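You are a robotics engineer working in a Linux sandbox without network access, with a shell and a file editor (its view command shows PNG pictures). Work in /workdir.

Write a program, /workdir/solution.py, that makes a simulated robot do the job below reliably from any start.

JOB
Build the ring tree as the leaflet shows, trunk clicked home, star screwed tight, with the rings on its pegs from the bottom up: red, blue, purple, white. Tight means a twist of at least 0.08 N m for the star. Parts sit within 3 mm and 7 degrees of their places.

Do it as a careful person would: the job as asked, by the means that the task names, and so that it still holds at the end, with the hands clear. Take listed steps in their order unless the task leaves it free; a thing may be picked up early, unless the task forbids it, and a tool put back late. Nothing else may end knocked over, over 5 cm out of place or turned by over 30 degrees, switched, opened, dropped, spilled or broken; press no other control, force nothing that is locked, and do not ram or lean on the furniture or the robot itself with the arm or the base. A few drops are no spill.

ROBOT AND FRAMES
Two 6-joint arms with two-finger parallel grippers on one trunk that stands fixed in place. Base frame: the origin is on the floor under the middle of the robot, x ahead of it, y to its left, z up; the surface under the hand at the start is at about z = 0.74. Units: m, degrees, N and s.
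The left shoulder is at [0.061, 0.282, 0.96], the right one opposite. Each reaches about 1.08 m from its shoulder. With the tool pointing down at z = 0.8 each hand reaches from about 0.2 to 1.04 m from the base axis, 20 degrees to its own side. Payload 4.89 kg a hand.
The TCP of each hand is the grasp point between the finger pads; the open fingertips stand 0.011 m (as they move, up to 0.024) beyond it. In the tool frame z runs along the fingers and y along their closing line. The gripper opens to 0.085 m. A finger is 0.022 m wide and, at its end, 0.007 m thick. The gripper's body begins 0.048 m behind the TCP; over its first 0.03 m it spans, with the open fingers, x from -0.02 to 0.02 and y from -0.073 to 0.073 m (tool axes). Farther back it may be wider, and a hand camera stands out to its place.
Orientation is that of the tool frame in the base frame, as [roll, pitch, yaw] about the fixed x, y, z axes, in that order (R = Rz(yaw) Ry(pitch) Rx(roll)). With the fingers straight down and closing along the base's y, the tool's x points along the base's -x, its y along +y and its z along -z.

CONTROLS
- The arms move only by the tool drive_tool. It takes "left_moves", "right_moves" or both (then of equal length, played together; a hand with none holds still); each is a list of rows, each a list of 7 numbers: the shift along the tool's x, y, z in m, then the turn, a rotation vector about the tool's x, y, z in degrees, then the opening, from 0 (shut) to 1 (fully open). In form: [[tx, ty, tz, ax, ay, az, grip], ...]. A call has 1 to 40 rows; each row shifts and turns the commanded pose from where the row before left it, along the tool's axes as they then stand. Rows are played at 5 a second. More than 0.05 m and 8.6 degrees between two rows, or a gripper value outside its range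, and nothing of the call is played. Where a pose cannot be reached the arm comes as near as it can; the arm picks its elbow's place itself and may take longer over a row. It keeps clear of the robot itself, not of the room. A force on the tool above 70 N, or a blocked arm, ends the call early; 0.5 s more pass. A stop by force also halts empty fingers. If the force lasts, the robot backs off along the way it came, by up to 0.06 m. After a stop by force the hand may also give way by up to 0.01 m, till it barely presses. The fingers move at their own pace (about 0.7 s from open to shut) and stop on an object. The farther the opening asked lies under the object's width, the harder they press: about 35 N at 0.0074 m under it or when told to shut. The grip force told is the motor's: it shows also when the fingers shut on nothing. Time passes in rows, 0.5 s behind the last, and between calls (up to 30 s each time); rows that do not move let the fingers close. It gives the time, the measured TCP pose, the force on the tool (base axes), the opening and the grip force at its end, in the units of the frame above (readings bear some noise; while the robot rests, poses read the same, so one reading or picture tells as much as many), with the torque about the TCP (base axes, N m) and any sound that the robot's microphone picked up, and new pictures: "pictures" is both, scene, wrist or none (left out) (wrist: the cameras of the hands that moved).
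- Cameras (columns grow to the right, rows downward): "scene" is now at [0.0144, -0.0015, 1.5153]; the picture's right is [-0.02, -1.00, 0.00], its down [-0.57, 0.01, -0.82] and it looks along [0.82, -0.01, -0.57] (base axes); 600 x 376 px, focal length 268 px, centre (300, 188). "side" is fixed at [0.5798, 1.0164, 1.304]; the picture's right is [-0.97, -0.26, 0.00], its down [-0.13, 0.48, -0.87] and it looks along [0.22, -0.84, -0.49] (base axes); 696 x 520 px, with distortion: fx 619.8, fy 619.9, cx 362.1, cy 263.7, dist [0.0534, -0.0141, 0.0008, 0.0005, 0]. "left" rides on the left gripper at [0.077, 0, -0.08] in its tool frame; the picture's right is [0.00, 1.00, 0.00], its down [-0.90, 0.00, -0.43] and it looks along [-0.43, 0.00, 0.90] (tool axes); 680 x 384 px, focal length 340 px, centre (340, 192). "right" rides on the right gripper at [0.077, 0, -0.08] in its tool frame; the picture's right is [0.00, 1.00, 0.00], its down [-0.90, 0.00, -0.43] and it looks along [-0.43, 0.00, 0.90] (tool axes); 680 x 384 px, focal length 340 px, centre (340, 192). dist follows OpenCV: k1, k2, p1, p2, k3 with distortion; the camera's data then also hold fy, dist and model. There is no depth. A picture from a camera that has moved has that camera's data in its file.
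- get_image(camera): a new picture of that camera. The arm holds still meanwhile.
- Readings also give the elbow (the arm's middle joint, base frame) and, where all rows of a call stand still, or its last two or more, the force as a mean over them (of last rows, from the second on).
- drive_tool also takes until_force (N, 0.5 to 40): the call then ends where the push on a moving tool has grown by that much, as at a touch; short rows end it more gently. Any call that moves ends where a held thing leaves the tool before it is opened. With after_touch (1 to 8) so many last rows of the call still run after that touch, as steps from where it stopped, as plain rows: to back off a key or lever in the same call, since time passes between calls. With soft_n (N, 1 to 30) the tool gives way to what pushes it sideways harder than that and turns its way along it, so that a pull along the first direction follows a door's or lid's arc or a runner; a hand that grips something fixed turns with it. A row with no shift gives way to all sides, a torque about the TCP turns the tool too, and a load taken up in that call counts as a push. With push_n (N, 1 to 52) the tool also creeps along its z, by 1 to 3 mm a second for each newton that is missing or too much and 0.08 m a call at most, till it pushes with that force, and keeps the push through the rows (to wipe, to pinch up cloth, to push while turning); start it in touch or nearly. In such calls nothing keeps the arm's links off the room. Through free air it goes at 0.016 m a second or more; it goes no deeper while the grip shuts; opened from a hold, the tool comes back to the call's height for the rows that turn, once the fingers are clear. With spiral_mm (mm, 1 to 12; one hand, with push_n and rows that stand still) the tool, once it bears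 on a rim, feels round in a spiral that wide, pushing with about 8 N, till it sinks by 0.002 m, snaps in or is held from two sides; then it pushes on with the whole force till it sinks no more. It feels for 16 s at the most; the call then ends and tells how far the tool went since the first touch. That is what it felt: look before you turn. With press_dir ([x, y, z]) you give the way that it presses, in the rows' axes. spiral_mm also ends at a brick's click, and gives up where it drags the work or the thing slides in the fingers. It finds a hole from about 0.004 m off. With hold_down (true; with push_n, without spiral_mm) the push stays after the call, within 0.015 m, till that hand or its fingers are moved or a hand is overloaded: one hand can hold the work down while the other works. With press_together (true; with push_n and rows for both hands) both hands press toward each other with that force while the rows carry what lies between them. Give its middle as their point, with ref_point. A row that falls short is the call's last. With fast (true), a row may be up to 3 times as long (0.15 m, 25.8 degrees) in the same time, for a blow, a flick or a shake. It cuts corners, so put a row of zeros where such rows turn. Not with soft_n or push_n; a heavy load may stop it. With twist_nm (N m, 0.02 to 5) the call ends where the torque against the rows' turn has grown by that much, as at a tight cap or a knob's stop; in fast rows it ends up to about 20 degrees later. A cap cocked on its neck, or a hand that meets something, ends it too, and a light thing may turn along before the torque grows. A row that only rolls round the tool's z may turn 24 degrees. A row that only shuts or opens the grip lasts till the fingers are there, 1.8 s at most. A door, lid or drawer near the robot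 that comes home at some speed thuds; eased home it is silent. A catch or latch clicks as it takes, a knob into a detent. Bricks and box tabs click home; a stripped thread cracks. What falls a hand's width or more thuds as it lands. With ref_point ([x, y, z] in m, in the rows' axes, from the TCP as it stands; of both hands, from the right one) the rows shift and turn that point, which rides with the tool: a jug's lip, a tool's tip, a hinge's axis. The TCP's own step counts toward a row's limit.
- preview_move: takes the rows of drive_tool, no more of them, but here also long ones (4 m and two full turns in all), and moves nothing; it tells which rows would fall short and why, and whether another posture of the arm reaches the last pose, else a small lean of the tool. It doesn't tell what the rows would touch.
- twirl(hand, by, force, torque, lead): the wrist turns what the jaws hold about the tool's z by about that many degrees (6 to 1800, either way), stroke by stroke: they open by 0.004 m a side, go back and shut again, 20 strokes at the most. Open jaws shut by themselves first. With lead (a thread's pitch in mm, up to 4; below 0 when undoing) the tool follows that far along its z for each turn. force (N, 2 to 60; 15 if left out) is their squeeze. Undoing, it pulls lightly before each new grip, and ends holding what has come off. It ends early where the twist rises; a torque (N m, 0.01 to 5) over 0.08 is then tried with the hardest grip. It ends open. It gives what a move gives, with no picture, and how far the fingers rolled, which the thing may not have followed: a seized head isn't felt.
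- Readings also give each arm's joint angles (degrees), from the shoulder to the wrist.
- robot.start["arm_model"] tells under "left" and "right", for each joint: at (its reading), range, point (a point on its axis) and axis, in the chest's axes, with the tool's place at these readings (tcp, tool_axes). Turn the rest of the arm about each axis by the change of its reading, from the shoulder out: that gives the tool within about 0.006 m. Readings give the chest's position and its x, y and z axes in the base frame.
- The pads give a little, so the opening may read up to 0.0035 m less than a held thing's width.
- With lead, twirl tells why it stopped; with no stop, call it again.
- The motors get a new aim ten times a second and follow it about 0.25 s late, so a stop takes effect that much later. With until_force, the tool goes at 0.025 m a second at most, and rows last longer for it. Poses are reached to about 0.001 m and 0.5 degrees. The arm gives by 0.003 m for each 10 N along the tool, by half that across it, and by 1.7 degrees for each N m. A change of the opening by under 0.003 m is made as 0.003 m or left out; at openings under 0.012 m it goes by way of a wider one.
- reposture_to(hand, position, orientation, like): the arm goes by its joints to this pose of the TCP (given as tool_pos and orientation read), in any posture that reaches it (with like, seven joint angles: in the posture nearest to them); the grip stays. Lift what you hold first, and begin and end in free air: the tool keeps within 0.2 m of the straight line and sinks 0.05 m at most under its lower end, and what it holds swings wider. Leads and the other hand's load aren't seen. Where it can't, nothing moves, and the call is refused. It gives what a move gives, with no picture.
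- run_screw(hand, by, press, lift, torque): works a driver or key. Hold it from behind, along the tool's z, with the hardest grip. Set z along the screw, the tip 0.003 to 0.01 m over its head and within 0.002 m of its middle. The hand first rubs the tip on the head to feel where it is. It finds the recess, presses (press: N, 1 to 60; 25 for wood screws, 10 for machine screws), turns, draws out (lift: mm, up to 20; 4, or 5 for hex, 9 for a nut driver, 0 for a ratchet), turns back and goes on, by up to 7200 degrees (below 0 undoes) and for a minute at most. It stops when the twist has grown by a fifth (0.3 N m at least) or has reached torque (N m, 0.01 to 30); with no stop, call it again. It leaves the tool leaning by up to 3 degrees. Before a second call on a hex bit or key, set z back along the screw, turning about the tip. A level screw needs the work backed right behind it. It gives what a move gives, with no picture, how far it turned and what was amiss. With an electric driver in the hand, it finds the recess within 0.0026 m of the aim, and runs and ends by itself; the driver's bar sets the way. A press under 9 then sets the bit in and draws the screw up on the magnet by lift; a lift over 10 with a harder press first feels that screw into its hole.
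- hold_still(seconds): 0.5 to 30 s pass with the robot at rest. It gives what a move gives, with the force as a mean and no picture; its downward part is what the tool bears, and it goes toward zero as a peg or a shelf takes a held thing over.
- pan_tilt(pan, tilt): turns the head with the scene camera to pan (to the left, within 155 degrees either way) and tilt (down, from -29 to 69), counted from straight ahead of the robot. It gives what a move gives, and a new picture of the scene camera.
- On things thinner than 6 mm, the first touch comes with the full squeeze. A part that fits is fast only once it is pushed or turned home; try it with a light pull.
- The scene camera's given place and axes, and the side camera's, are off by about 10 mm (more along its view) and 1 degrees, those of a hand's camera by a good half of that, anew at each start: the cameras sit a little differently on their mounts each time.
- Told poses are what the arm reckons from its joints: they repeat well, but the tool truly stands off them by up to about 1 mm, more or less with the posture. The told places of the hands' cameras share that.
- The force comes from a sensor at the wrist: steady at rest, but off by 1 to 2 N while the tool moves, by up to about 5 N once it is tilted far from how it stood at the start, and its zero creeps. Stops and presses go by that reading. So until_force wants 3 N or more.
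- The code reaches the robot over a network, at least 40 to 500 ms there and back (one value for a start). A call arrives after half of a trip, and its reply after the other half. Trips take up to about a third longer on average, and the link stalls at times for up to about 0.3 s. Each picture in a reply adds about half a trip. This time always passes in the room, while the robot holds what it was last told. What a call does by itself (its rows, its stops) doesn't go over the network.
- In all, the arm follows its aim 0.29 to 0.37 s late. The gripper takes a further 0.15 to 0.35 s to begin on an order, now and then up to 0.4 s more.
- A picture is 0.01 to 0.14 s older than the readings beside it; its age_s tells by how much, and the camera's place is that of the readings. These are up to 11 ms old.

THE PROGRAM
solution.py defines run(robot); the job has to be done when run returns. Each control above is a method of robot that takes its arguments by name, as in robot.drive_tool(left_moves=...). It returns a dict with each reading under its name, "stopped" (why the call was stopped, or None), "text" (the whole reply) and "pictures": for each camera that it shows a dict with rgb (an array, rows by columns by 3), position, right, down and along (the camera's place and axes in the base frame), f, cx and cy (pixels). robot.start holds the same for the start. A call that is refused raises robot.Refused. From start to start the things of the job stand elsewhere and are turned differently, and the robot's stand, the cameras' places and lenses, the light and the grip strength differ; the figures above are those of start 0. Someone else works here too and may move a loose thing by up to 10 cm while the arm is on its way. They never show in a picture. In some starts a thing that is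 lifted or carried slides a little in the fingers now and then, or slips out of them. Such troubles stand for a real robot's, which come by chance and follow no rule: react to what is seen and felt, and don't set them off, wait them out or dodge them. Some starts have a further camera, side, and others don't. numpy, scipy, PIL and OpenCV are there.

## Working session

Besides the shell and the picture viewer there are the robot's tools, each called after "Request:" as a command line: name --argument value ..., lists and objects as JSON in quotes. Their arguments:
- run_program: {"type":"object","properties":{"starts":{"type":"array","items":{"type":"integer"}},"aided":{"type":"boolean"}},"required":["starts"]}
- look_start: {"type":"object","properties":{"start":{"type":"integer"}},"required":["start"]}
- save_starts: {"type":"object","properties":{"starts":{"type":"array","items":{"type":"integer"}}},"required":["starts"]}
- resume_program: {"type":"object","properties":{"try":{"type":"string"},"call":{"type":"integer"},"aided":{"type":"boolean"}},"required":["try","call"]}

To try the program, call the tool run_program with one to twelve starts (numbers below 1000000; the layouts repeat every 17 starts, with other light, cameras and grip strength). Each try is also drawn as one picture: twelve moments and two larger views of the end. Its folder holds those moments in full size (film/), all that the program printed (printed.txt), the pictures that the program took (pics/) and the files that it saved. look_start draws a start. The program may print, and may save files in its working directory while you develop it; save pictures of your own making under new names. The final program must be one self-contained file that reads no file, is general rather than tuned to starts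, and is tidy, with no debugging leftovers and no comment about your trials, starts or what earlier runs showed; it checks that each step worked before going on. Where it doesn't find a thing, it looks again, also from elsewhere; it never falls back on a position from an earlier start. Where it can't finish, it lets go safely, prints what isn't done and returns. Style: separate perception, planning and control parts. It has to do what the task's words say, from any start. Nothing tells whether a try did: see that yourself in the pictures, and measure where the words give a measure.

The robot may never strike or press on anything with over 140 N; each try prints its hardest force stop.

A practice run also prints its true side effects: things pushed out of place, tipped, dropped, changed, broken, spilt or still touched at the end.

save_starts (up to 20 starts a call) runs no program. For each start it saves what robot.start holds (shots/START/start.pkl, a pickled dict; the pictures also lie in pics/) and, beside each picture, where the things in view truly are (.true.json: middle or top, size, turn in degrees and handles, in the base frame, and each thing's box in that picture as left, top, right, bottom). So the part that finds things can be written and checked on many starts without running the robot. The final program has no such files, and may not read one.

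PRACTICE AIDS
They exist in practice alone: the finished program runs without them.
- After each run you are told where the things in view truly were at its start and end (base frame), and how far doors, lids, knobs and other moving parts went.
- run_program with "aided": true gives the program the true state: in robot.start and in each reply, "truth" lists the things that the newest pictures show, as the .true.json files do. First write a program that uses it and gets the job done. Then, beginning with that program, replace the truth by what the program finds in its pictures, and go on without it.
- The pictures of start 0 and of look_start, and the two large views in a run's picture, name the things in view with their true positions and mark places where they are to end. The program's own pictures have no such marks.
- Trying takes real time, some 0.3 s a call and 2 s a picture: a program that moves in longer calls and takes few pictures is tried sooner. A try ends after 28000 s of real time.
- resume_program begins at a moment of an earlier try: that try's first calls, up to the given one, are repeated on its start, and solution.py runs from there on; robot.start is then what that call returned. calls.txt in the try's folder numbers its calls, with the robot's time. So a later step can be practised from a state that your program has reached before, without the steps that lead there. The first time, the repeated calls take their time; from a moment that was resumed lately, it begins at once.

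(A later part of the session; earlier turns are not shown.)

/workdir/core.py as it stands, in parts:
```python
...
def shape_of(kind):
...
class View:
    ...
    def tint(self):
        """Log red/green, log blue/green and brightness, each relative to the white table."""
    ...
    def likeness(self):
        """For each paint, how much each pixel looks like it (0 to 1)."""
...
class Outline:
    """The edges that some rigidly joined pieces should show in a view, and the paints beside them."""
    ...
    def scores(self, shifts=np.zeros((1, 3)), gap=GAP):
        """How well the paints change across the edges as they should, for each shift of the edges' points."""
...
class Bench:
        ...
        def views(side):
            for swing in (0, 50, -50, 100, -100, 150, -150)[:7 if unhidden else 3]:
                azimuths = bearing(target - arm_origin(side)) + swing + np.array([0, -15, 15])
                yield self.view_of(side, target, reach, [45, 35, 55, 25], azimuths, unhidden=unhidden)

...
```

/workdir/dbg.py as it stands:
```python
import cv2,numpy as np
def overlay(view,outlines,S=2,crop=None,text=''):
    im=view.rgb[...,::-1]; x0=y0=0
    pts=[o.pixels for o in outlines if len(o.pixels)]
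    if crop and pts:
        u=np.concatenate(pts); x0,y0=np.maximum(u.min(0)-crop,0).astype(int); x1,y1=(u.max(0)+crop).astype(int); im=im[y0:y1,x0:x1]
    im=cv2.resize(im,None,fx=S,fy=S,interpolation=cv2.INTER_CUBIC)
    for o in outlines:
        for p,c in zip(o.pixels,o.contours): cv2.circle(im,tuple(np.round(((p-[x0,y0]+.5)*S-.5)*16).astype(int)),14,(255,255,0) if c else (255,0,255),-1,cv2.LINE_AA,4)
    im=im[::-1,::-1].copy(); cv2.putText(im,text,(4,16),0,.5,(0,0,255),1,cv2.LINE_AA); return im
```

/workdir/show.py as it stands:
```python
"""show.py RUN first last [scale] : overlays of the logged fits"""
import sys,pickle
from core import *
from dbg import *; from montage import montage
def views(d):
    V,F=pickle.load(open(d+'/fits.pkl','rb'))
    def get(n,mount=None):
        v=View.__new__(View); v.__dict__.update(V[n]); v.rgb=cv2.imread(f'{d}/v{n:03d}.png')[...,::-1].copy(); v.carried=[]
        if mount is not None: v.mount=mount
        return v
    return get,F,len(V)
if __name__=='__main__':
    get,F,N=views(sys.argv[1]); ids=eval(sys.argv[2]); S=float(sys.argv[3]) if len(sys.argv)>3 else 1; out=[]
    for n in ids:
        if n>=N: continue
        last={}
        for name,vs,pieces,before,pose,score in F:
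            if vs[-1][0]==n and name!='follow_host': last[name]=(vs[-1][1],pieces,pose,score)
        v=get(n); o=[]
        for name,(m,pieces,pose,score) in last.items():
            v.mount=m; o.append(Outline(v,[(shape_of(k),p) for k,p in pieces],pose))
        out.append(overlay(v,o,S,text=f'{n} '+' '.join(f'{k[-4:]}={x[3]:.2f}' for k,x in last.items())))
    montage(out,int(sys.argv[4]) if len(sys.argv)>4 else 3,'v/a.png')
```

```bash
cd /workdir && sed -n 1,420p src/p2_perception.py
```

```text
# ======================================================================================
# 2. Perception
# ======================================================================================

FREE = 1.0
FIXED = 1e-5
LEVEL = np.eye(3)[:2]
PRESENT, GOOD_SCORE = 0.33, 0.42


def resting(kind, pose):
    """How far the fit of a part on the table may stray: along x, y, z (m) and about x, y, z (rad)."""
    return np.array([FREE, FREE, 0.0004, FIXED, FIXED, FIXED if kind in WHEELS and abs(pose[2, 2]) > 0.9 else FREE])


def ramp(value, low, high):
    return np.clip((value - low) / (high - low), 0, 1)


def sample(image, pixels):
    """Bilinear samples of an image at an array of (column, row) pixels."""
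    flat = pixels.reshape(len(pixels), -1, 2).astype(np.float32)
    values = cv2.remap(image, flat, None, cv2.INTER_LINEAR, borderMode=cv2.BORDER_REPLICATE)
    return values.reshape(pixels.shape[:-1] + image.shape[2:])


class View:
    """A picture of a hand's camera, with the tool's pose and opening at that time."""

    carried = ()

    def __init__(self, picture, opening, mount):
        axes = Rotation.from_matrix(np.c_[picture["right"], picture["down"], picture["along"]]).as_matrix()
        self.tool = make_pose(picture["position"], axes) @ inverse(NOMINAL_MOUNT)
        self.mount = mount
        self.opening = round(opening, 3)
        self.rgb = np.asarray(picture["rgb"])
        self.focal = picture["f"]
        self.centre = np.array([picture["cx"], picture["cy"]]) - 0.5
        self.size = np.array(self.rgb.shape[1::-1])

    @property
    def camera(self):
        return self.tool @ self.mount

    @property
    def riders(self):
        """The hand and what it carries, each as (shape, pose)."""
        return [(hand_shape(self.opening), self.tool), *self.carried]

    def project(self, points):
        local = apply(inverse(self.camera), points)
        return local[..., :2] / np.maximum(local[..., 2:], 1e-3) * self.focal + self.centre

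    def rays(self, pixels):
        return np.c_[(pixels - self.centre) / self.focal, np.ones(len(pixels))]

    def on_plane(self, pixels, height):
        """Where the rays through the pixels meet a level plane."""
        camera = self.camera
        rays = self.rays(np.atleast_2d(pixels)) @ camera[:3, :3].T
        return camera[:3, 3] + rays * ((height - camera[2, 3]) / np.minimum(rays[:, 2:], -1e-3))

    def contains(self, pixels, margin=3):
        return np.all((pixels > margin) & (pixels < self.size - 1 - margin), axis=-1)

    def shows(self, point):
        """Whether a point lies in the picture, near enough to make out a part there."""
        return bool(self.contains(self.project(point))) and np.linalg.norm(point - self.camera[:3, 3]) < 0.65

    @cached_property
    def smooth(self):
        return cv2.GaussianBlur(self.rgb.astype(np.float32), (0, 0), 0.7)

    @cached_property
    def tint(self):
        """Log red/green, log blue/green and brightness, each relative to the white table."""
        logs = np.log(self.smooth + 6)
        chroma = logs[..., [0, 2]] - logs[..., 1:2]
        light = self.smooth.mean(axis=2)
        pale = np.abs(chroma).max(axis=2) < 0.3
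        white = pale & (light >= np.percentile(light[pale], 60)) if pale.any() else ~pale
        return np.dstack([chroma - np.median(chroma[white], axis=0), light / np.median(light[white])])

    @cached_property
    def likeness(self):
        """For each paint, how much each pixel looks like it (0 to 1)."""
        red, blue, light = np.moveaxis(self.tint, 2, 0)
        warm = ramp(red, -0.1, 0.05) * ramp(red + 0.5 * blue, 0.65, 0.4)
        maps = {"green": ramp(-red, 0.11, 0.3) * ramp(blue, 0.2, 0.0),
                "red": ramp(red + 0.5 * blue, 0.45, 0.8),
                "brown": ramp(light, 0.68, 0.48) * ramp(red, 0.9, 0.6) * ramp(red, -0.2, -0.05),
                "wood": warm * ramp(red - blue, 0.2, 0.5),
                "gold": warm * ramp(-blue, 0.15, 0.55),
                "dark": ramp(light, 0.65, 0.4) * ramp(np.abs(red) + np.abs(blue), 0.6, 0.35)}
        return {name: values.astype(np.float32) for name, values in maps.items()}

    def trace(self, pixels, things):
        """Depth, paint and index of the nearest of the (shape, pose) things at each pixel."""
        rays = self.rays(pixels).astype(np.float32)
        low, high = rays[:, :2].min(axis=0), rays[:, :2].max(axis=0)
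        depth, paint, index = np.full(len(rays), np.inf), np.full(len(rays), "", "U8"), np.full(len(rays), -1)
        to_camera = inverse(self.camera)
        for number, (shape, pose) in enumerate(things):
            corners = apply(to_camera @ pose, shape.triangles)
            flat = corners[..., :2] / np.maximum(corners[..., 2:], 1e-3)
            normals = np.cross(corners[:, 1] - corners[:, 0], corners[:, 2] - corners[:, 0])
            offsets = np.sum(normals * corners[:, 0], axis=1)
            keep = np.flatnonzero((offsets < 0) & np.all((flat.max(axis=1) > low) & (flat.min(axis=1) < high), axis=1))
            if not len(keep):
                continue
            inside = np.ones((len(rays), len(keep)), bool)
            for k in range(3):
                inside &= rays @ np.cross(corners[keep, k - 1], corners[keep, k]).T.astype(np.float32) <= 0
            ray, face = np.nonzero(inside)
            face = keep[face]
            reach = offsets[face] / np.minimum(np.sum(rays[ray] * normals[face], axis=1), -1e-15)
            order = [k for k in np.argsort(-reach) if reach[k] < depth[ray[k]]]
            depth[ray[order]], paint[ray[order]], index[ray[order]] = reach[order], shape.paints[face[order]], number
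        return depth, paint, index


class Outline:
    """The edges that some rigidly joined pieces should show in a view, and the paints beside them."""

    GAP = 2.0

    def __init__(self, view, pieces, pose, others=(), with_hand=True, most=350):
        self.view, self.pose = view, pose
        eye = apply(inverse(pose), view.camera[:3, 3])
        points, tangents, contours = [], [], []
        for shape, place in pieces:
            sight = apply(inverse(place), eye) - shape.points
            a, b = np.sum(sight * shape.normal_a, axis=1) > 0, np.sum(sight * shape.normal_b, axis=1) > 0
            shown = (a ^ b) | (a & b & shape.creases)
            points.append(apply(place, shape.points[shown]))
            tangents.append(shape.tangents[shown] @ place[:3, :3].T)
            contours.append((a ^ b)[shown])
        points, tangents, contours = map(np.concatenate, (points, tangents, contours))
        total = len(points)
        keep = np.flatnonzero(view.contains(view.project(apply(pose, points)), 5))
        in_frame = len(keep) / total
        keep = keep[np.linspace(0, len(keep) - 1, min(len(keep), most)).astype(int)]
        self.points, self.contours, self.share = points[keep], contours[keep], 0.0
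        self.pixels = view.project(apply(pose, self.points))
        along = view.project(apply(pose, self.points + 1e-4 * tangents[keep])) - self.pixels
        self.normals = along[:, ::-1] * (-1, 1) / np.maximum(np.linalg.norm(along, axis=1, keepdims=True), 1e-9)
        self.paints = np.full((2, len(keep)), "", "U8")
        if len(keep):
            things = [(shape, pose @ place) for shape, place in pieces] + list(others)
            self._drop_hidden(pose, things + view.riders * with_hand, len(pieces))
            self.share *= in_frame

    def _drop_hidden(self, pose, things, own):
        probes = np.concatenate([self.pixels + step * self.normals for step in (self.GAP, -self.GAP, 0.3, -0.3)])
        depth, paint, index = (values.reshape(4, -1) for values in self.view.trace(probes, things))
        nearer = depth < apply(inverse(self.view.camera) @ pose, self.points)[:, 2] - 0.002
        covered = (nearer[:2] & (index[:2] >= own)).any(axis=0)
        shown = ~covered & ~(nearer[2] & nearer[3])
        self.share = 1 - covered.mean()
        self.paints = paint[:2]
        self.keep(shown)

    def keep(self, chosen):
        self.points, self.pixels, self.normals, self.contours = (
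            values[chosen] for values in (self.points, self.pixels, self.normals, self.contours))
        self.paints = self.paints[:, chosen]

    def scores(self, shifts=np.zeros((1, 3)), gap=GAP):
        """How well the paints change across the edges as they should, for each shift of the edges' points."""
        total, count = np.zeros(shifts.shape[-2]), 0
        pixels = self.view.project(apply(self.pose, self.points)[:, None] + shifts)
        for name, likeness in self.view.likeness.items():
            sides = (self.paints[0] == name).astype(int) - (self.paints[1] == name)
            if sides.any():
                at, step = pixels[sides != 0], (gap * sides[:, None] * self.normals)[sides != 0][:, None]
                total += np.sum(sample(likeness, at + step) - sample(likeness, at - step), axis=0)
                count += np.count_nonzero(sides)
        return total / max(count, 15)

    def best_shift(self, radius, axes=LEVEL):
        """The best shift within the radius along two axes, and its score."""
        best, step = np.zeros(3), min(0.003, max(0.0004, radius / 12))
        for reach, spacing in ((radius, step), (step, step / 4)):
            steps = np.arange(-round(reach / spacing), round(reach / spacing) + 1) * spacing
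            shifts = best + np.stack(np.meshgrid(steps, steps), axis=-1).reshape(-1, 2) @ axes
            scores = self.scores(shifts)
            chosen = np.argmax(scores - 0.03 * np.linalg.norm(shifts, axis=1) / radius)
            best = shifts[chosen]
        return best, float(scores[chosen])

    def _agreement(self, lines):
        """For places along each edge's normal, whether the paints change there the way they should."""
        agreement = np.where(self.paints[0] == self.paints[1], 0.5, 1.0)[:, None] * np.ones(lines.shape[1])
        for name, likeness in self.view.likeness.items():
            sides = (self.paints[0] == name).astype(int) - (self.paints[1] == name)
            if sides.any():
                at, gap = lines[sides != 0], (1.2 * sides[:, None] * self.normals)[sides != 0][:, None]
                agreement[sides != 0] *= 0.05 + ramp(sample(likeness, at + gap) - sample(likeness, at - gap), -0.1, 0.3)
        return agreement

    def match(self, pose, reach):
        """Seeks the sharpest change of colour across each edge: (points, normals, pixels, weights)."""
        view = self.view
        pixels = view.project(apply(pose, self.points))
        if not len(pixels):
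            return self.points, self.normals, pixels, np.zeros(0)
        offsets = np.arange(-reach - 1, reach + 1.01, 0.25)
        lines = pixels[:, None] + offsets[:, None] * self.normals[:, None]
        along = self.normals[:, None, ::-1] * (-1, 1)
        colours = sum(sample(view.smooth, lines + k * along) for k in (-1, 0, 1)) / 3
        change = np.linalg.norm(colours[:, 6:] - colours[:, :-6], axis=2)
        offsets = offsets[3:-3]
        peaks = (change[:, 1:-1] >= change[:, :-2]) & (change[:, 1:-1] > change[:, 2:])
        nearness = np.exp(-0.5 * (offsets[1:-1] / (0.8 * reach)) ** 2)
        agreement = self._agreement(lines[:, 4:-4])
        merit = peaks * change[:, 1:-1] * nearness * agreement
        rows, best = np.arange(len(pixels)), merit.argmax(axis=1) + 1
        before, peak, after = (change[rows, best + k] for k in (-1, 0, 1))
        found = offsets[best] + 0.125 * (before - after) / np.minimum(before - 2 * peak + after, -1e-6)
        weights = peaks.any(axis=1) * ramp(peak, 5, 25) * agreement[rows, best - 1] * np.where(self.contours, 1, 0.3)
        good = weights > 0
        return self.points[good], self.normals[good], (pixels + found[:, None] * self.normals)[good], weights[good]

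    def snugness(self):
        """The share of the edges that lie right on a change of colour."""
        points, _, pixels, weights = self.match(self.pose, 2)
        misses = np.linalg.norm(self.view.project(apply(self.pose, points)) - pixels, axis=1)
        return weights @ np.exp(-0.5 * (misses / 0.8) ** 2) / max(10, np.where(self.contours, 1, 0.3).sum())


@dataclass
class Fit:
    pose: np.ndarray
    score: float
    share: float
    edges: int = 0
    snug: float = 0.0

    @property
    def good(self):
        return self.score >= GOOD_SCORE

    @property
    def merit(self):
        return self.score + self.snug


def alone(kind):
    return [(shape_of(kind), np.eye(4))]


def as_things(parts):
    return [(part.shape, part.pose) for part in parts]


def centre_of(pieces):
    shape, place = pieces[0]
    return apply(place, (shape.low + shape.high) / 2)


def refine(views, pieces, pose, slack, others=(), axes=np.eye(4), reaches=(3, 2, 1.5), prior=None):
    """Moves the pieces until their edges lie on those in the views.

    slack holds the pose near the prior (by default the given pose), along and about the given axes.
    """
    prior = pose if prior is None else prior
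    pivot = make_pose(apply(prior, centre_of(pieces)), axes[:3, :3])
    local = inverse(pivot) @ prior
    start = inverse(pivot) @ pose @ inverse(local)
    step = np.r_[start[:3, 3], Rotation.from_matrix(start[:3, :3]).as_rotvec()]
    for stage, reach in enumerate(reaches):
        if stage in (0, len(reaches) - 1):
            outlines = [Outline(view, pieces, pose, others) for view in views]
        matches = [outline.match(pose, reach) for outline in outlines]
        weights = np.concatenate([match[3] * 60 / max(60, len(match[3])) for match in matches])

        def misses(values):
            moved = pivot @ twist(values) @ local
            return np.concatenate([np.sum((view.project(apply(moved, points)) - pixels) * normals, axis=1)
                                   for view, (points, normals, pixels, _) in zip(views, matches)])

        slopes = np.stack([(misses(step + 1e-5 * axis) - misses(step)) / 1e-5 for axis in np.eye(6)], axis=1)
        stiffness = 0.7 ** 2 / np.minimum(slack, [0.03] * 3 + [0.5] * 3) ** 2
        for _ in range(4):
            errors = misses(step)
            trust = weights / (1 + (errors / (0.35 * reach)) ** 2)
            step -= np.linalg.solve(slopes.T @ (slopes * trust[:, None]) + np.diag(stiffness),
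                                    slopes.T @ (trust * errors) + stiffness * step)
        pose = pivot @ twist(step) @ local
    return judge(views, pieces, pose, others)


def judge(views, pieces, pose, others=()):
    """How well the views bear out that the pieces are at this pose."""
    outlines = [Outline(view, pieces, pose, others) for view in views]
    counts = [len(outline.points) + 1e-6 for outline in outlines]
    score, snug = np.average([(outline.scores()[0], outline.snugness()) for outline in outlines], 0, counts)
    return Fit(pose, score, max(outline.share for outline in outlines), int(max(counts)), snug)


def search(view, pieces, pose, radius, turns=(0,), others=(), axes=LEVEL):
    """The best pose within a radius along two axes, turned about the third by one of the turns."""
    middle, best = apply(pose, centre_of(pieces)), None
    for degrees in sorted(turns, key=abs):
        turned = twist(np.r_[middle, np.cross(*axes) * math.radians(degrees)]) @ shift(*-middle) @ pose
        outline = Outline(view, pieces, turned, others, most=200)
        offset, score = outline.best_shift(radius, axes)
        if best is None or score > best.score + 0.01:
            best = Fit(shift(*offset) @ turned, score, outline.share)
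    return best


def locate(view, kind, pose, radius, yaws=(0,), others=()):
    """Finds a part that rests on the table near the given pose."""
    rough = search(view, alone(kind), grounded(kind, pose), radius, yaws, others)
    if rough.score < 0.5 * GOOD_SCORE:
        return rough
    return refine([view], alone(kind), rough.pose, resting(kind, pose), others)


def likelier(expected, *rivals):
    """The expected fit, unless a rival is clearly better."""
    rival = max(rivals, key=lambda fit: fit.snug, default=expected)
    return rival if rival.snug > expected.snug + 0.2 and rival.good else expected


def follow_load(view, kind, pose, others=()):
    """Finds a held part near where it should be; it can slide and turn only between the pads.

    One picture tells its distance poorly, so that is kept unless the part has clearly slid.
    """
    pieces, slack = alone(kind), np.array([0.004, 0.0003, 0.004, 0.003, 0.03, 0.003])
    sight = apply(inverse(view.tool) @ pose, centre_of(pieces)) - view.mount[:3, 3]
    facing = view.tool @ turn("y", math.degrees(math.atan2(sight[0], sight[2])))
    rough = search(view, pieces, pose, 0.012, (0, -4, 4, -9, 9, -15, 15), others, view.tool[:3, [0, 2]].T)
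    kept = refine([view], pieces, pose, np.array([0.0002, 0.0001, FIXED, 0.001, 0.002, 0.001]), others, facing)
    slid = [refine([view], pieces, start, slack, others, view.tool, (6, 4, 3, 2, 1.5)) for start in (pose, rough.pose)]
    before, *after = (view.project(apply(fit.pose, shape_of(kind).skin)) for fit in (kept, *slid))
    return likelier(kept, *[fit for fit, pixels in zip(slid, after)
                            if np.abs(pixels - before)[view.contains(before)].max(initial=0) > 2.5])


def follow_tree(views, tree, others=(), radius=0.015, turns=(0, -3, 3)):
    """Finds the tree within a radius of where it last stood, going by the last view first; gives its base's pose."""
    base = tree[0].pose
    pieces = [(part.shape, inverse(base) @ part.pose) for part in tree]
    slack = np.array([0.0005, 0.0005, 0.0003, FIXED, FIXED, 0.005])
    near = search(views[-1], pieces, base, 0.003, (0,), others, views[-1].camera[:3, :2].T)
    far = search(views[-1], pieces, base, radius, turns, others)
    return likelier(refine(views, pieces, near.pose, slack, others, prior=base),
                    refine(views, pieces, far.pose, 6 * slack, others))


def find_tree(views, tree):
    """Finds the tree in the two views that face it best, even if it was moved some way."""
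    middle = tree[0].middle
    views = sorted(views, key=lambda view: unit(middle - view.camera[:3, 3]) @ view.camera[:3, 2])[-2:]
    fit = follow_tree(views, tree)
    return fit if fit.good else follow_tree(views, tree, (), 0.15, range(-42, 43, 6))


def follow_bough(views, bough, others=()):
    """Fits a bough on the tree, within the play that it has on the trunk."""
    return refine(views, alone(bough.kind), bough.pose, np.array([0.0006, 0.0006, 0.0004, 0.002, 0.002, 0.02]), others)


def presence(view, kind, pose, others=()):
    """How well a view bears out that a part is at this pose, give or take a little."""
    return search(view, alone(kind), pose, 0.0015, (0,), others, view.camera[:3, :2].T).score


# ---- finding loose parts

def blobs(view, paint, height, least_area):
    """Patches of a paint, each as its points on a level plane at that height over the table."""
    mask = cv2.morphologyEx((view.likeness[paint] > 0.5).astype(np.uint8), cv2.MORPH_CLOSE, np.ones((3, 3)))
    count, labels, stats, _ = cv2.connectedComponentsWithStats(mask)
    for label in range(1, count):
        if stats[label, cv2.CC_STAT_AREA] < 8:
            continue
        points = view.on_plane(np.argwhere(labels == label)[:, ::-1].astype(float), TABLE_Z + height)
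        sight = np.median(points, axis=0) - view.camera[:3, 3]
        reach = np.linalg.norm(sight)
        if reach < 0.75 and len(points) * (reach / view.focal) ** 2 > least_area and -sight[2] > 0.35 * reach:
            yield points[:, :2]


def spread(points):
    """Middle, bearing, length and width of the smallest rectangle round the points."""
    middle, (length, width), angle = cv2.minAreaRect(points.astype(np.float32) * 1000)
    if width > length:
        length, width, angle = width, length, angle + 90
    return np.array(middle) / 1000, angle, length / 1000, width / 1000


def guesses(view, kinds):
    """Guesses at loose parts from patches of colour: (kind, pose, radius, yaws) to search from."""
    for points in blobs(view, "red", 0.042, 1.2e-3) if "base" in kinds else ():
        middle, _, length, _ = spread(points)
        if length < 0.11:
            yield "base", on_table(*middle), 0.012, range(0, 90, 8)
    for points in blobs(view, "green", 0.009, 6e-4):
        middle, angle, length, width = spread(points)
        for kind, true_length in BOUGH_LENGTHS.items():
            if abs(length - true_length) < 0.022 and width < 0.06:
                yaws = range(-40, 41, 8) if kind == "top bough" else (-3, 0, 3)
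                yield kind, on_table(*middle, angle), 0.008, yaws
    for points in blobs(view, "wood", 0.012, 2.5e-4):
        middle, angle, length, width = spread(points)
        if 0.19 < length < 0.26 and width < 0.07:
            yield "trunk", on_table(*middle, angle) @ lying("trunk"), 0.015, (-2, 0, 2)
        elif 0.024 < width and length < 0.11:
            ends = [0] if length < 0.07 else [-0.25 * length, 0.25 * length]
            for along in ends:
                yield "bead", on_table(*middle, angle) @ shift(along), 0.014, (0,)
    for points in blobs(view, "gold", 0.009, 2e-5):
        middle, angle, length, width = spread(points)
```

```bash
cd /workdir && python3 show.py runs/029_start83 "[14,15,16,18]" 1 2
```

```text
(no output)
```

View /workdir/v/a.png

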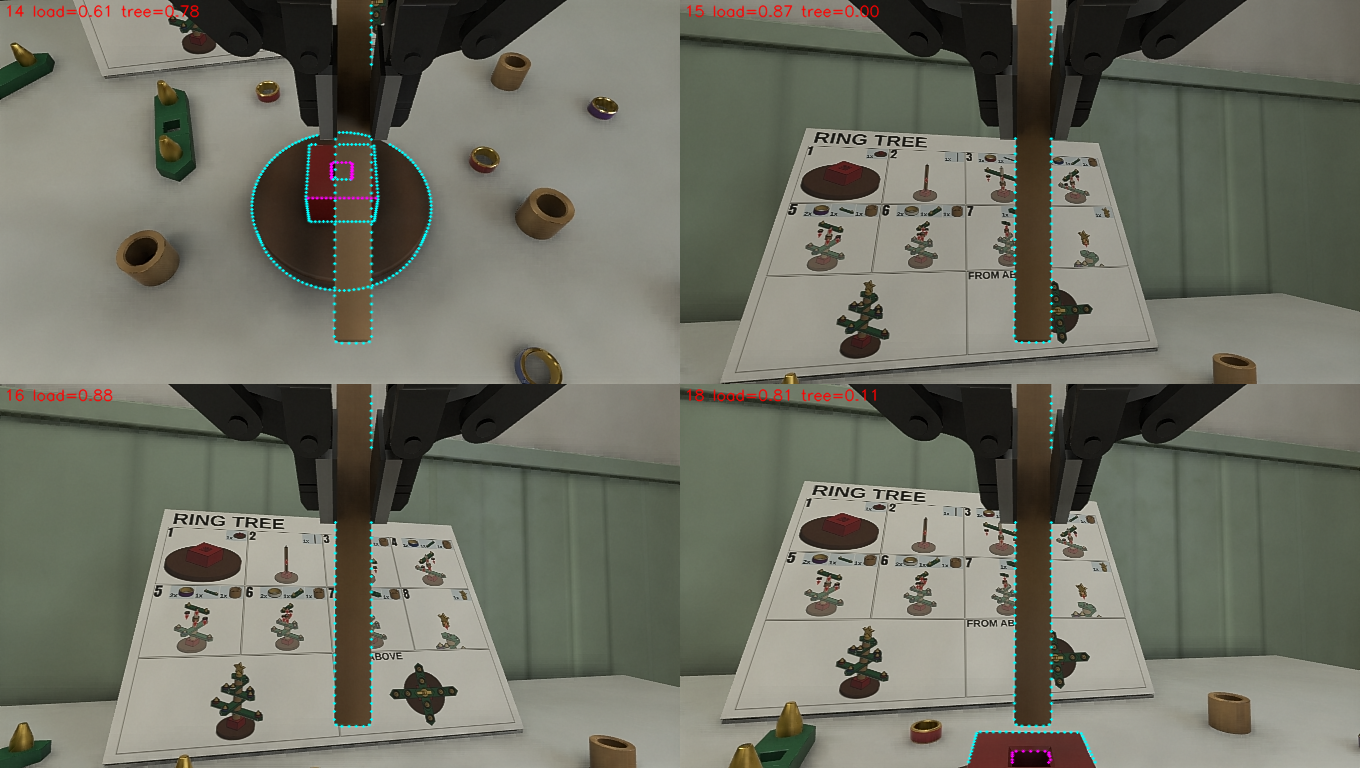

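```bash
cd /workdir && cat t17.py && python3 - <<'E'
from t17 import *
d='runs/029_start83'
get,F,N=views(d)
v=get(18)
for n,l in v.likeness.items(): print(n, l[362,310].round(2), l[362,395].round(2), l[340,420].round(2), l[352,350].round(2))
print(v.tint[362,310], v.rgb[362,310], v.rgb[340,420])
for f in F:
    if f[0]=='follow_tree' and [x[0] for x in f[1]]==[15,18]:
        v.mount=f[1][1][1]
        o=Outline(v,[(shape_of('base'),np.eye(4))],f[4])
        print(Counter(zip(*o.paints)), o.scores())
E
```

```text
"""offline stray finder: t17.py RUN state views kind"""
import sys,pickle,time
from show import *
np.set_printoptions(precision=3,suppress=True,linewidth=160)
def state(d,name):
    s=pickle.load(open(f'{d}/{name}.pkl','rb'))
    tree,loose=([Part(k,p,sc,v,c) for k,p,c,v,sc in s[n]] for n in ('tree','loose'))
    return Scene(tree,loose,s['leaflet'],ConvexHull(s['area'])),s
if __name__=='__main__':
    d='runs/'+sys.argv[1]; get,F,N=views(d); sc,s=state(d,sys.argv[2]); V=[get(n) for n in eval(sys.argv[3])]; kinds=sys.argv[4].split(',')
    known=[p for p in sc.tree+sc.loose if p.kind not in kinds]
    out=[]
    for kind in kinds:
        things=as_things(known)+[(shape_of('leaflet'),sc.leaflet@turn('y',LEAFLET_LEAN))]
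        t=time.time()
        C=stray_clouds(V,paint_of(kind),things,np.r_[sc.area.min_bound-.12,TABLE_Z+.002],np.r_[sc.area.max_bound+.12,TABLE_Z+.07])
        print('t',time.time()-t,[(len(c),c.mean(0),np.ptp(c,axis=0)) for c in C[:3]]); t=time.time()
        c=C[0]; near=sorted([v for v in V if v.shows(c.mean(0))],key=lambda v:np.linalg.norm(v.project(c.mean(0))-v.centre))[:3]
        f=fit_stray(near,kind,c,things); print(kind,'t',time.time()-t,f.score,f.snug,f.share,Part(kind,f.pose).middle,lean(f.pose))
        known.append(Part(kind,f.pose))
        out+=[overlay(v,[Outline(v,alone(kind),f.pose,things)],1.6,40) for v in near]
    montage(out,3,'v/a.png')
green 0.0 0.0 0.0 0.0
red 0.0 0.0 0.0 0.0
brown 1.0 1.0 1.0 1.0
wood 0.75 0.0 0.0 0.0
gold 0.2 0.0 0.0 0.0
dark 0.62 1.0 1.0 1.0
[ 0.197 -0.228  0.429] [88 69 49] [27 26 23]
Counter({(np.str_(''), np.str_('red')): 36, (np.str_('red'), np.str_('plain')): 13, (np.str_('plain'), np.str_('red')): 1, (np.str_('plain'), np.str_('plain')): 1}) [0.112]
```

```bash
cd /workdir && python3 - <<'E'
from t17 import *
d='runs/029_start83'
get,F,N=views(d)
v=get(18)
for p in ((22,370),(22,290),(44,260),(32,330),(10,380)):
    print(p, v.rgb[p], v.tint[p], {n:round(float(l[p]),2) for n,l in v.likeness.items()})
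cv2.imwrite('v/a.png',np.vstack([cv2.resize(v.rgb[:100,200:460,::-1],None,fx=4,fy=4), cv2.resize((np.dstack([v.likeness['red']]*3)[:100,200:460]*255).astype(np.uint8),None,fx=4,fy=4)]))
E
```

```text
(22, 370) [100  46  41] [ 0.698 -0.031  0.384] {'green': 0.0, 'red': 0.67, 'brown': 0.67, 'wood': 0.0, 'gold': 0.0, 'dark': 0.0}
(22, 290) [89 47 42] [ 0.57  -0.027  0.365] {'green': 0.0, 'red': 0.31, 'brown': 1.0, 'wood': 0.37, 'gold': 0.0, 'dark': 0.01}
(44, 260) [163 163 153] [-0.009  0.008  0.982] {'green': 0.0, 'red': 0.0, 'brown': 0.0, 'wood': 0.0, 'gold': 0.0, 'dark': 0.0}
(32, 330) [92 46 41] [ 0.618 -0.028  0.369] {'green': 0.0, 'red': 0.44, 'brown': 0.94, 'wood': 0.18, 'gold': 0.0, 'dark': 0.0}
(10, 380) [100  45  40] [ 0.723 -0.031  0.378] {'green': 0.0, 'red': 0.74, 'brown': 0.59, 'wood': 0.0, 'gold': 0.0, 'dark': 0.0}
```

View /workdir/v/a.png

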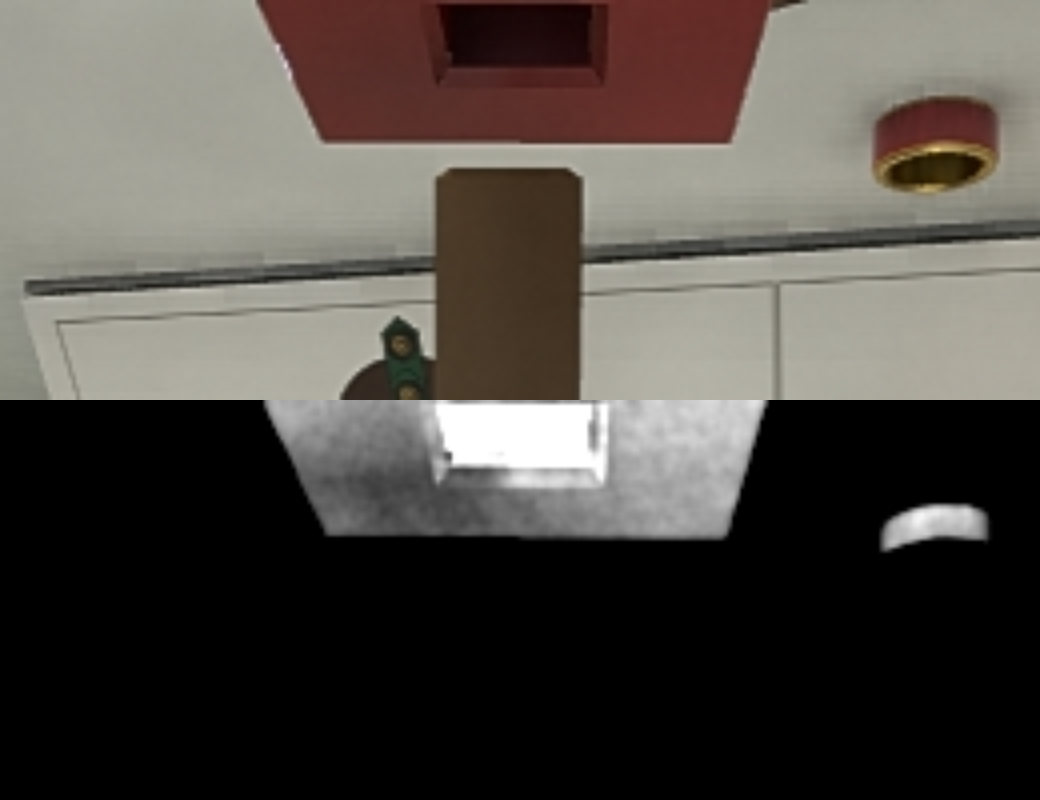

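```bash
cd /workdir && cat runs/02[789]_*/log.txt | grep follow_tree | sed -E 's/.* sc ([-0-9.]+) sn ([0-9.]+) n ([0-9]+) .*/\3 \1 \2/' | python3 -c "
import sys,numpy as np
a=np.loadtxt(sys.stdin)
for lo,hi in ((0,1),(1,30),(30,45),(45,60),(60,80),(80,120),(120,200),(200,999)):
    b=a[(a[:,0]>=lo)&(a[:,0]<hi)]
    if len(b): print(lo,hi,len(b),'score',np.percentile(b[:,1],[0,2,10,50]).round(2),'snug',np.percentile(b[:,2],[0,2,10,50]).round(2))
"; sed -n 420,780p src/p2_perception.py
```

```text
0 1 54 score [0. 0. 0. 0.] snug [0. 0. 0. 0.]
1 30 38 score [0.   0.03 0.11 0.46] snug [0.02 0.02 0.17 0.74]
30 45 3 score [0.32 0.32 0.33 0.37] snug [0.6 0.6 0.6 0.6]
45 60 8 score [0.11 0.22 0.64 0.94] snug [0.46 0.5  0.64 1.  ]
60 80 44 score [0.55 0.56 0.66 0.87] snug [0.48 0.54 0.62 0.78]
80 120 145 score [0.52 0.55 0.62 0.79] snug [0.43 0.44 0.51 0.76]
120 200 1457 score [-0.02  0.01  0.55  0.7 ] snug [0.01 0.02 0.4  0.53]
200 999 316 score [0.   0.58 0.65 0.76] snug [0.03 0.43 0.5  0.64]
        middle, angle, length, width = spread(points)
        if 0.012 < length < 0.045:
            yield "ring", on_table(*middle), 0.012, (0,)
        elif 0.045 < length < 0.095 and width > 0.033:
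            yield "star", on_table(*middle) @ lying("star"), 0.012, range(0, 360, 12)


def overlap(a, b):
    """Whether two parts would have to share their space."""
    if np.linalg.norm(a.middle - b.middle) > 0.25:
        return False
    return any(np.all((inside > first.shape.low + 0.003) & (inside < first.shape.high - 0.003), axis=1).mean() > 0.05
               or np.linalg.norm((first.middle - second.middle)[:2]) < 0.015
               for first, second in ((a, b), (b, a))
               for inside in [apply(inverse(first.pose), second.skin)])


def stud_marks(views, trunk):
    """How sharply something stands out from the table where the trunk's stud should be."""
    axis = apply(trunk, [(0, 0, TRUNK_LENGTH + along) for along in np.linspace(0.005, 0.01, 4)])
    marks = []
    for view in views:
        across = unit(np.cross(trunk[:3, 2], axis[0] - view.camera[:3, 3]))
        pixels = view.project(axis[:, None] + np.linspace(-0.006, 0.006, 7)[:, None] * across)
        hiding = [(shape_of("bead"), trunk @ shift(z=TRUNK_LENGTH - BEAD_HEIGHT)), *view.riders]
        in_view = view.shows(axis[0]) and view.contains(pixels).all()
        if in_view and view.trace(pixels.reshape(-1, 2), hiding)[2].max() < 0:
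            marks.append(np.abs(np.diff(sample(view.tint, pixels)[..., 2], axis=1)).max(axis=1).mean())
    return np.mean(marks) if marks else 0.08


def stud_foremost(views, trunk):
    """A lying trunk's pose, turned end for end if the stud shows at the other end."""
    return max((trunk, trunk @ shift(z=TRUNK_LENGTH) @ turn("x", 180)), key=lambda pose: stud_marks(views, pose))


def sightings(view, kinds, others=()):
    """The loose parts of these kinds that a view shows, best first."""
    found = []
    for kind, pose, radius, yaws in guesses(view, kinds):
        if kind in kinds and not any(part.score > 0.7 and overlap(part, Part(kind, pose)) for part in found):
            fit = locate(view, kind, pose, radius, yaws, others)
            if fit.good and fit.share > 0.6:
                found.append(Part(kind, fit.pose, fit.score * fit.share))
    return sorted(found, key=lambda part: -part.score)


def confirm(views, part, others=()):
    """Fits a loose part to all the views that should show it, and scores it by them."""
    showing = [view for view in views if view.shows(part.middle)
               and Outline(view, alone(part.kind), part.pose, others, most=60).share > 0.55]
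    if not showing:
        return replace(part, score=0.7 * part.score)
    pose = grounded(part.kind, part.pose)
    pose = refine(showing, alone(part.kind), pose, resting(part.kind, pose), others).pose
    if part.kind == "trunk":
        pose = stud_foremost(views, pose)
    scores = [Outline(view, alone(part.kind), pose, others, most=160).best_shift(0.005)[1] for view in showing]
    return replace(part, pose=pose, score=np.mean(scores) * (1 - 0.3 / len(showing)))


def find_parts(views, wanted, others=(), known=()):
    """The parts resting in their usual way that the views agree on; wanted tells how many there are of each kind."""
    candidates, found = [], []
    seen = [part for view in views for part in sightings(view, wanted, others)]
    for part in sorted(seen, key=lambda part: -part.score):
        if not any(part.kind == other.kind and distance(part.pose, other.pose) < 0.008 for other in candidates):
            candidates.append(part)
    confirmed = [confirm(views, part, others) for part in candidates]
    for part in sorted(confirmed, key=lambda part: (part.kind == "ring", -part.score)):
        room = sum(other.kind == part.kind for other in found) < wanted[part.kind]
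        if room and part.score > 0.7 * GOOD_SCORE and not any(overlap(part, other) for other in [*found, *known]):
            found.append(part)
    return found


def band_votes(view, pose, others=()):
    """How many pixels of a ring's band speak for each of the ring colours; none unless the ring shows well."""
    fit = search(view, alone("ring"), pose, 0.003, (0,), others, view.camera[:3, :2].T)
    around, pose = circle(48), fit.pose
    facing = around @ apply(inverse(pose), view.camera[:3, 3])[:2]
    around = around[facing > 0.5 * facing.max()]
    points = np.concatenate([np.c_[0.0117 * around, np.full(len(around), z)] for z in (0.003, 0.0045, 0.006)])
    pixels = view.project(apply(pose, points))
    things = [(shape_of("ring"), pose), *view.riders, *others]
    pixels = pixels[view.contains(pixels)]
    pixels = pixels[view.trace(pixels, things)[1] == "band"] if len(pixels) else pixels
    if len(pixels) < 6:
        return np.zeros(len(RING_COLOURS))
    tints = sample(np.ascontiguousarray(view.tint[..., :2]), pixels)
    hues = np.degrees(np.arctan2(tints[:, 1], tints[:, 0]))
    strength = np.linalg.norm(tints, axis=1)
    votes = [ramp(strength, 0.15, 0.35) * ramp(np.abs(hues - hue), 38, 22) for hue in (-12, 118, 52)]
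    votes.append(ramp(strength, 0.25, 0.12))
    height = np.linalg.norm(np.diff(view.project(apply(pose, [(0, 0, 0), (0, 0, 0.0085)])), axis=0))
    return np.mean(votes, axis=1) * max(0.0, height - 2.5) * ramp(fit.score, 0.35, 0.55)


def bears_out(view, part, others=()):
    """Whether a view shows a part at its pose. A bare peg looks much like a ring, but for the coloured band."""
    return presence(view, part.kind, part.pose, others) > PRESENT and (
        part.kind != "ring" or band_votes(view, part.pose, others).sum() > 0.3)


def name_colours(rings, colours):
    """Shares the colours out among the rings, as their votes fit best."""
    if rings:
        votes = np.array([ring.colour_votes / (ring.colour_votes.sum() + 1) for ring in rings])
        rows, columns = linear_sum_assignment(-votes[:, [RING_COLOURS.index(colour) for colour in colours]])
        for row, column in zip(rows, columns):
            rings[row].colour = colours[column]


def find_leaflet(views, parts):
    """The frame at the middle of the leaflet's lower edge: the nearest long dark line behind the parts."""
    step = 0.003
    xs = np.arange(np.median([part.middle[0] for part in parts]), 1.25, step)
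    ys = np.arange(*ROOM_Y, 3 * step)
    grid = np.dstack([*np.meshgrid(xs, ys, indexing="ij"), np.full((len(xs), len(ys)), TABLE_Z)])
    lines = np.zeros(grid.shape[:2], np.float32)
    for view in views:
        light, pixels = np.ascontiguousarray(view.tint[..., 2]), view.project(grid)
        grooves = cv2.morphologyEx(light, cv2.MORPH_BLACKHAT, np.ones((7, 1)))
        pale = cv2.erode(light, np.ones((9, 9))) > 0.35
        lines = np.maximum(lines, ramp(sample(grooves * pale, pixels), 0.04, 0.1) * view.contains(pixels))
    lines = cv2.dilate(lines, np.ones((2, 1)))
    along = np.arange(-round(LEAFLET_WIDTH / 6 / step), round(LEAFLET_WIDTH / 6 / step) + 1)
    options = []
    for yaw in range(-20, 21):
        kernel = np.zeros((2 * len(along) + 1, len(along)), np.float32)
        kernel[len(along) - np.round(3 * along * math.tan(math.radians(yaw))).astype(int), along - along[0]] = 1
        scores = cv2.filter2D(lines, -1, kernel / len(along), borderType=cv2.BORDER_CONSTANT)
        options += [(xs[i] - 0.1 * scores[i, j], xs[i], ys[j], yaw) for i, j in np.argwhere(scores > 0.75)]
    return on_table(*min(options)[1:]) if options else None


# ---- finding parts that have fallen, however they lie

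VOXEL = 0.004
LEAST_MERIT = {"green": 1.1, "wood": 1.0, "gold": 0.75}
LOOKALIKES = {"green": ["green"], "wood": ["wood", "gold", "band", "red"], "gold": ["wood", "gold", "band", "red"]}


def paint_of(kind):
    return "green" if kind in BOUGH_LENGTHS else "wood" if kind in ("trunk", "bead") else "gold"


def is_long(kind):
    return kind == "trunk" or kind in BOUGH_LENGTHS


def silhouette(view, things, paints=None):
    """The pixels on or right beside the (shape, pose) things, or only their faces with those paints."""
    mask = np.zeros(view.rgb.shape[:2], np.uint8)
    for shape, pose in things:
        faces = shape.triangles if paints is None else shape.triangles[np.isin(shape.paints, paints)]
        for corners in np.clip(view.project(apply(pose, faces)), -1e4, 1e4).round().astype(np.int32):
            cv2.fillConvexPoly(mask, corners, 1)
    return cv2.dilate(mask, np.ones((7, 7))) > 0


def evidence(view, paint, things):
    """For each pixel: 1 where a paint shows that no known thing accounts for, -1 where there is surely none, else 0."""
    painted = view.likeness[paint] * (1 - view.likeness["brown"] * silhouette(view, things, ["brown"])) > 0.45
    painted &= ~silhouette(view, things + view.riders, LOOKALIKES[paint] + ["plain", "hand"])
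    painted = cv2.morphologyEx(painted.astype(np.uint8), cv2.MORPH_CLOSE, np.ones((7, 7)))
    _, labels = cv2.connectedComponents(cv2.dilate(painted, np.ones((3, 3))))
    background = np.isin(labels, np.r_[0, labels[0], labels[-1], labels[:, 0], labels[:, -1]])
    return (~background).astype(np.int8) - ((labels == 0) & ~silhouette(view, things + view.riders))


def stray_clouds(views, paint, things, low, high):
    """The clouds of points within a box at which the views agree on something unknown of a paint; the surest first."""
    grid = np.stack(np.meshgrid(*map(np.arange, low, high, [VOXEL] * 3), indexing="ij"), axis=-1)
    points = grid.reshape(-1, 3)
    votes, alive = np.zeros(len(points), int), np.arange(len(points))
    for view in views:
        pixels = view.project(points[alive])
        inside = view.contains(pixels)
        columns, rows = pixels[inside].round().astype(int).T
        verdicts = evidence(view, paint, things)[rows, columns]
        votes[alive[inside]] += np.where(verdicts < 0, -3, verdicts)
        alive = alive[votes[alive] > -5]
    votes = np.where((votes > 1) | (points[:, 2] < TABLE_Z + 0.015), np.maximum(votes, 0), 0).reshape(grid.shape[:3])
    labels, count = ndimage.label(votes, np.ones((3, 3, 3)))
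    weights = ndimage.sum_labels(votes ** 3, labels, np.arange(1, count + 1))
    regions = (labels == label for label in 1 + np.argsort(-weights)[:6])
    return [grid[region & (2 * votes >= votes[region].max())] for region in regions]


def axis_through(cloud):
    """The middle, direction and length of the longest straight bar that most of a cloud of points lies in."""
    ends = cloud[np.random.default_rng(0).integers(len(cloud), size=(200, 2))] + [(0, 0, 0), (1e-4, 0, 0)]
    bar = max((cloud[np.linalg.norm(np.cross(cloud - a, unit(b - a)), axis=1) < 0.016] for a, b in ends), key=len)
    middle = bar.mean(axis=0)
    axis = np.linalg.eigh((bar - middle).T @ (bar - middle))[1][:, -1]
    first, last = np.percentile((bar - middle) @ axis, (0.5, 99.5))
    return middle + axis * (first + last) / 2, axis, last - first


def ways_to_lie(kind, cloud):
    """Poses in which a part might fill a cloud of points."""
    middles = [cloud.mean(axis=0)]
    if is_long(kind):
        middle, axis, length = axis_through(cloud)
        spare = abs(np.ptp(shape_of(kind).skin, axis=0).max() - length) / 2
        middles = [middle + along * axis for along in np.linspace(-spare, spare, 1 + 2 * round(spare / 0.03))]
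        middles = middles if len(middles) > 1 else [middle]
        along = turn("z", bearing(axis)) @ turn("y", -math.degrees(math.asin(axis[2])))
        rolls = (0, 45) if kind == "trunk" else (0, 35, -35, 90, -90, 120, -120, 180)
        attitudes = [along @ turn("x", roll) @ lying(kind) for roll in rolls]
    elif kind == "star":
        tilts = [turn("y", tilt) @ turn("z", roll) for tilt, roll in ((0, 0), (99, 90), (76, 0), (70, 55))]
        attitudes = [turn("z", yaw) @ tilt for tilt in tilts for yaw in range(0, 360, 30)]
    else:
        tilted = [turn("z", yaw) @ turn("y", tilt) for tilt in (45, 90, 135) for yaw in range(0, 180, 30)]
        attitudes = [np.eye(4), *tilted]
    return [shift(*(middle - apply(attitude, centre_of(alone(kind))))) @ attitude
            for middle in middles for attitude in attitudes]


def jiggled(views, kind, pose, others, reaches):
    """Tries ever smaller moves of a part in all directions, and follows those that all views like: (score, pose)."""
    pieces, scatter = alone(kind), np.random.default_rng(0)
    half = (shape_of(kind).high - shape_of(kind).low) / 2
    levers = np.maximum([max(half[1:]), max(half[::2]), max(half[:2])], 0.03)
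    for reach in reaches:
        middle = apply(pose, centre_of(pieces))
        moves = scatter.normal(size=(500, 6)) * reach * scatter.random((500, 1)) ** 0.3
        moves[:, 3:] = (moves[:, 3:] / levers) @ pose[:3, :3].T
        scores = np.zeros(len(moves))
        for view in views:
            outline = Outline(view, pieces, pose, others, most=110)
            shifts = moves[:, :3] + np.cross(moves[:, 3:], (apply(pose, outline.points) - middle)[:, None])
            gap = np.clip(min(reach, 0.35 * half[1]) * view.focal / np.linalg.norm(middle - view.camera[:3, 3]), 2, 8)
            scores += outline.scores(shifts, gap) / len(views)
        best = np.argsort(-scores)[:8]
        pose = shift(*middle) @ twist(moves[best].mean(axis=0)) @ shift(*-middle) @ pose
        pose = raised(pose, max(0.0, -height_of(kind, pose)))
    return scores[best].mean(), pose


def fit_stray(views, kind, cloud, others):
    """The best fit of a part, lying in any way, to the views of a cloud of points."""
    poses = ways_to_lie(kind, cloud)
    for reaches, kept in (((0.009, 0.006), 8), ((0.007, 0.005, 0.003, 0.002, 0.001), 3)):
        results = sorted((jiggled(views, kind, pose, others, reaches) for pose in poses), key=lambda result: -result[0])
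        poses = [pose for _, pose in results[:kept]]
    if kind in WHEELS:
        flat = on_table(*cloud.mean(axis=0)[:2])
        for pose, yaws in ((flat, (0,)), (flat @ laid(kind, turn("x", 90)), range(0, 360, 15))):
            poses += [search(view, alone(kind), pose, 0.015, yaws, others).pose for view in views]
    slack = np.array([FREE] * 5 + [FIXED if kind in WHEELS else FREE])
    fits = [refine(views, alone(kind), pose, slack, others, pose, (5, 4, 3, 2, 1.5)) for pose in poses]
    best = settled(views, kind, max(fits, key=lambda fit: fit.merit), others)
    return replace(best, pose=stud_foremost(views, best.pose)) if kind == "trunk" else best


def settled(views, kind, fit, others):
    """A fit made to touch the table if it nearly does, and to lie in the usual way unless it clearly doesn't."""
    height = height_of(kind, fit.pose)
    if height < 0.004:
        slack = np.maximum(resting(kind, fit.pose), (0, 0, 0, 0.01, 0.01, 0))
        fit = refine(views, alone(kind), fit.pose, slack, others, prior=raised(fit.pose, -height))
    frame = min((fit.pose @ twin @ inverse(lying(kind)) for twin in symmetries(kind, flipped=True)), key=lean)
    if height > 0.004 or lean(frame) > 12:
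        return fit
    usual = on_table(*frame[:2, 3], bearing(frame[:3, 0])) @ lying(kind)
    return likelier(refine(views, alone(kind), usual, resting(kind, usual), others, reaches=(4, 3, 2, 1.5)), fit)


def identify(views, close, kinds, cloud, others):
    """The part of one of these kinds that some close views show at a cloud of points; or None."""
    fits = {}
    for kind in kinds:
        margin = np.array([0.14, 0.14, 0.05]) if is_long(kind) else 0.015
        low, high = np.maximum(cloud.min(axis=0) - margin, (0, -1, TABLE_Z + 0.002)), cloud.max(axis=0) + margin
        clouds = stray_clouds(views, paint_of(kind), others, low, high)[:3 if is_long(kind) else 1] or [cloud]
        fits[kind] = fit_stray(close, kind, np.concatenate(clouds), others)
    kind, fit = max(fits.items(), key=lambda entry: entry[1].merit)
    sure = fit.merit > LEAST_MERIT[paint_of(kind)] and min(fit.score, fit.snug) > 0.28 and fit.share > 0.4
    return Part(kind, fit.pose, fit.score) if sure else None


def could_rest(part, others):
    """Whether a part touches the table or one of the others, and isn't one of them."""
    touching = part.skin[:, 2].min() < TABLE_Z + 0.004 or cKDTree(skins(others)).query(part.skin)[0].min() < 0.005
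    return touching and all(np.linalg.norm(part.middle - other.middle) > 0.008 for other in others)


# ---- calibration of a hand's camera

@cache
def pad_shape(side):
    """The end of an open finger, with its rounded corners."""
    tip, corner = fingertip(FULL_OPENING) - 0.0003, 0.005
    arc = circle(24)[:7] * corner + (PAD_HALF_WIDTH - corner, tip - corner)
    section = np.vstack([arc, arc[::-1] * (-1, 1), [(-PAD_HALF_WIDTH, tip - 0.03), (PAD_HALF_WIDTH, tip - 0.03)]])
    low, high = sorted((side * FULL_OPENING / 2, side * (FULL_OPENING / 2 + 0.006)))
    return Shape(loft(section, [(0, low), (1, low), (1, high), (0, high)], "dark", turn("x", 90)))


def pad_outline(view, side):
    """The edges at the tip and round the inner face of an open finger, which stand free in the picture."""
    outline = Outline(view, [(pad_shape(side), np.eye(4))], view.tool, with_hand=False)
    behind_tip = fingertip(FULL_OPENING) - outline.points[:, 2]
    inner_face = np.abs(outline.points[:, 1]) < FULL_OPENING / 2 + 1e-4
    outline.keep(outline.contours & (behind_tip < 0.022) & (inner_face | (behind_tip < 0.004)))
    return outline


def fit_mount(views, pad_matches, base_matches=(), base=np.eye(4), scale=1.0):
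    """Sets the views' mount, and finds the base's pose, so that all matched edges agree."""
    start = views[0].mount

    def misses(values):
        errors = [np.r_[values[:3] / 0.02, values[3:6] / 0.01, values[6:] / 0.1] * 0.3]
        for matches, on_hand in ((base_matches, False), (pad_matches, True)):
            for view, (points, normals, pixels, weights) in matches:
                view.mount = start @ twist(values[:6])
                pose = view.tool if on_hand else base @ shift(*values[6:9]) @ turn("z", math.degrees(values[9]))
                errors.append(np.sum((view.project(apply(pose, points)) - pixels) * normals, axis=1) * np.sqrt(weights))
        return np.concatenate(errors)

    best = least_squares(misses, np.zeros(10), loss="cauchy", f_scale=scale, x_scale="jac", max_nfev=25).x
    for view in views:
        view.mount = start @ twist(best[:6])
    return base @ shift(*best[6:9]) @ turn("z", math.degrees(best[9]))


def match_pads(views, reach):
    return [(view, pad_outline(view, side).match(view.tool, reach)) for view in views for side in (1, -1)]


def calibrate_on_fingers(views):
    """Roughly places the camera on the hand, from where the open fingers show."""
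    matches = []
    for view, side in itertools.product(views, (1, -1)):
        outline = pad_outline(view, side)
        offset, score = outline.best_shift(0.014, view.camera[:3, :2].T)
        if score > GOOD_SCORE:
            pixels = view.project(apply(view.tool, outline.points) + offset)
            matches.append((view, (outline.points, outline.normals, pixels, score)))
    fit_mount(views, matches, scale=3.0)
    for reach in (4, 2):
        fit_mount(views, match_pads(views, reach), scale=reach / 3)
    return views[0].mount


def calibrate_on_base(views, base_poses):
    """Places the camera on the hand from views of the base, given its pose in each; also returns the base's fit."""
    base, matches = base_poses[0], []
    for view, pose in zip(views, base_poses):
        pose = min((pose @ twin for twin in symmetries("base")), key=lambda other: angle_between(base, other))
        matches.append((view, Outline(view, alone("base"), pose).match(pose, 3)))
    for reach in (4, 2, 1.5):
        base = fit_mount(views, match_pads(views, reach), matches, base, reach / 3)
        matches = [(view, Outline(view, alone("base"), base).match(base, reach)) for view in views]
    return views[0].mount, judge(views, alone("base"), base)
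```

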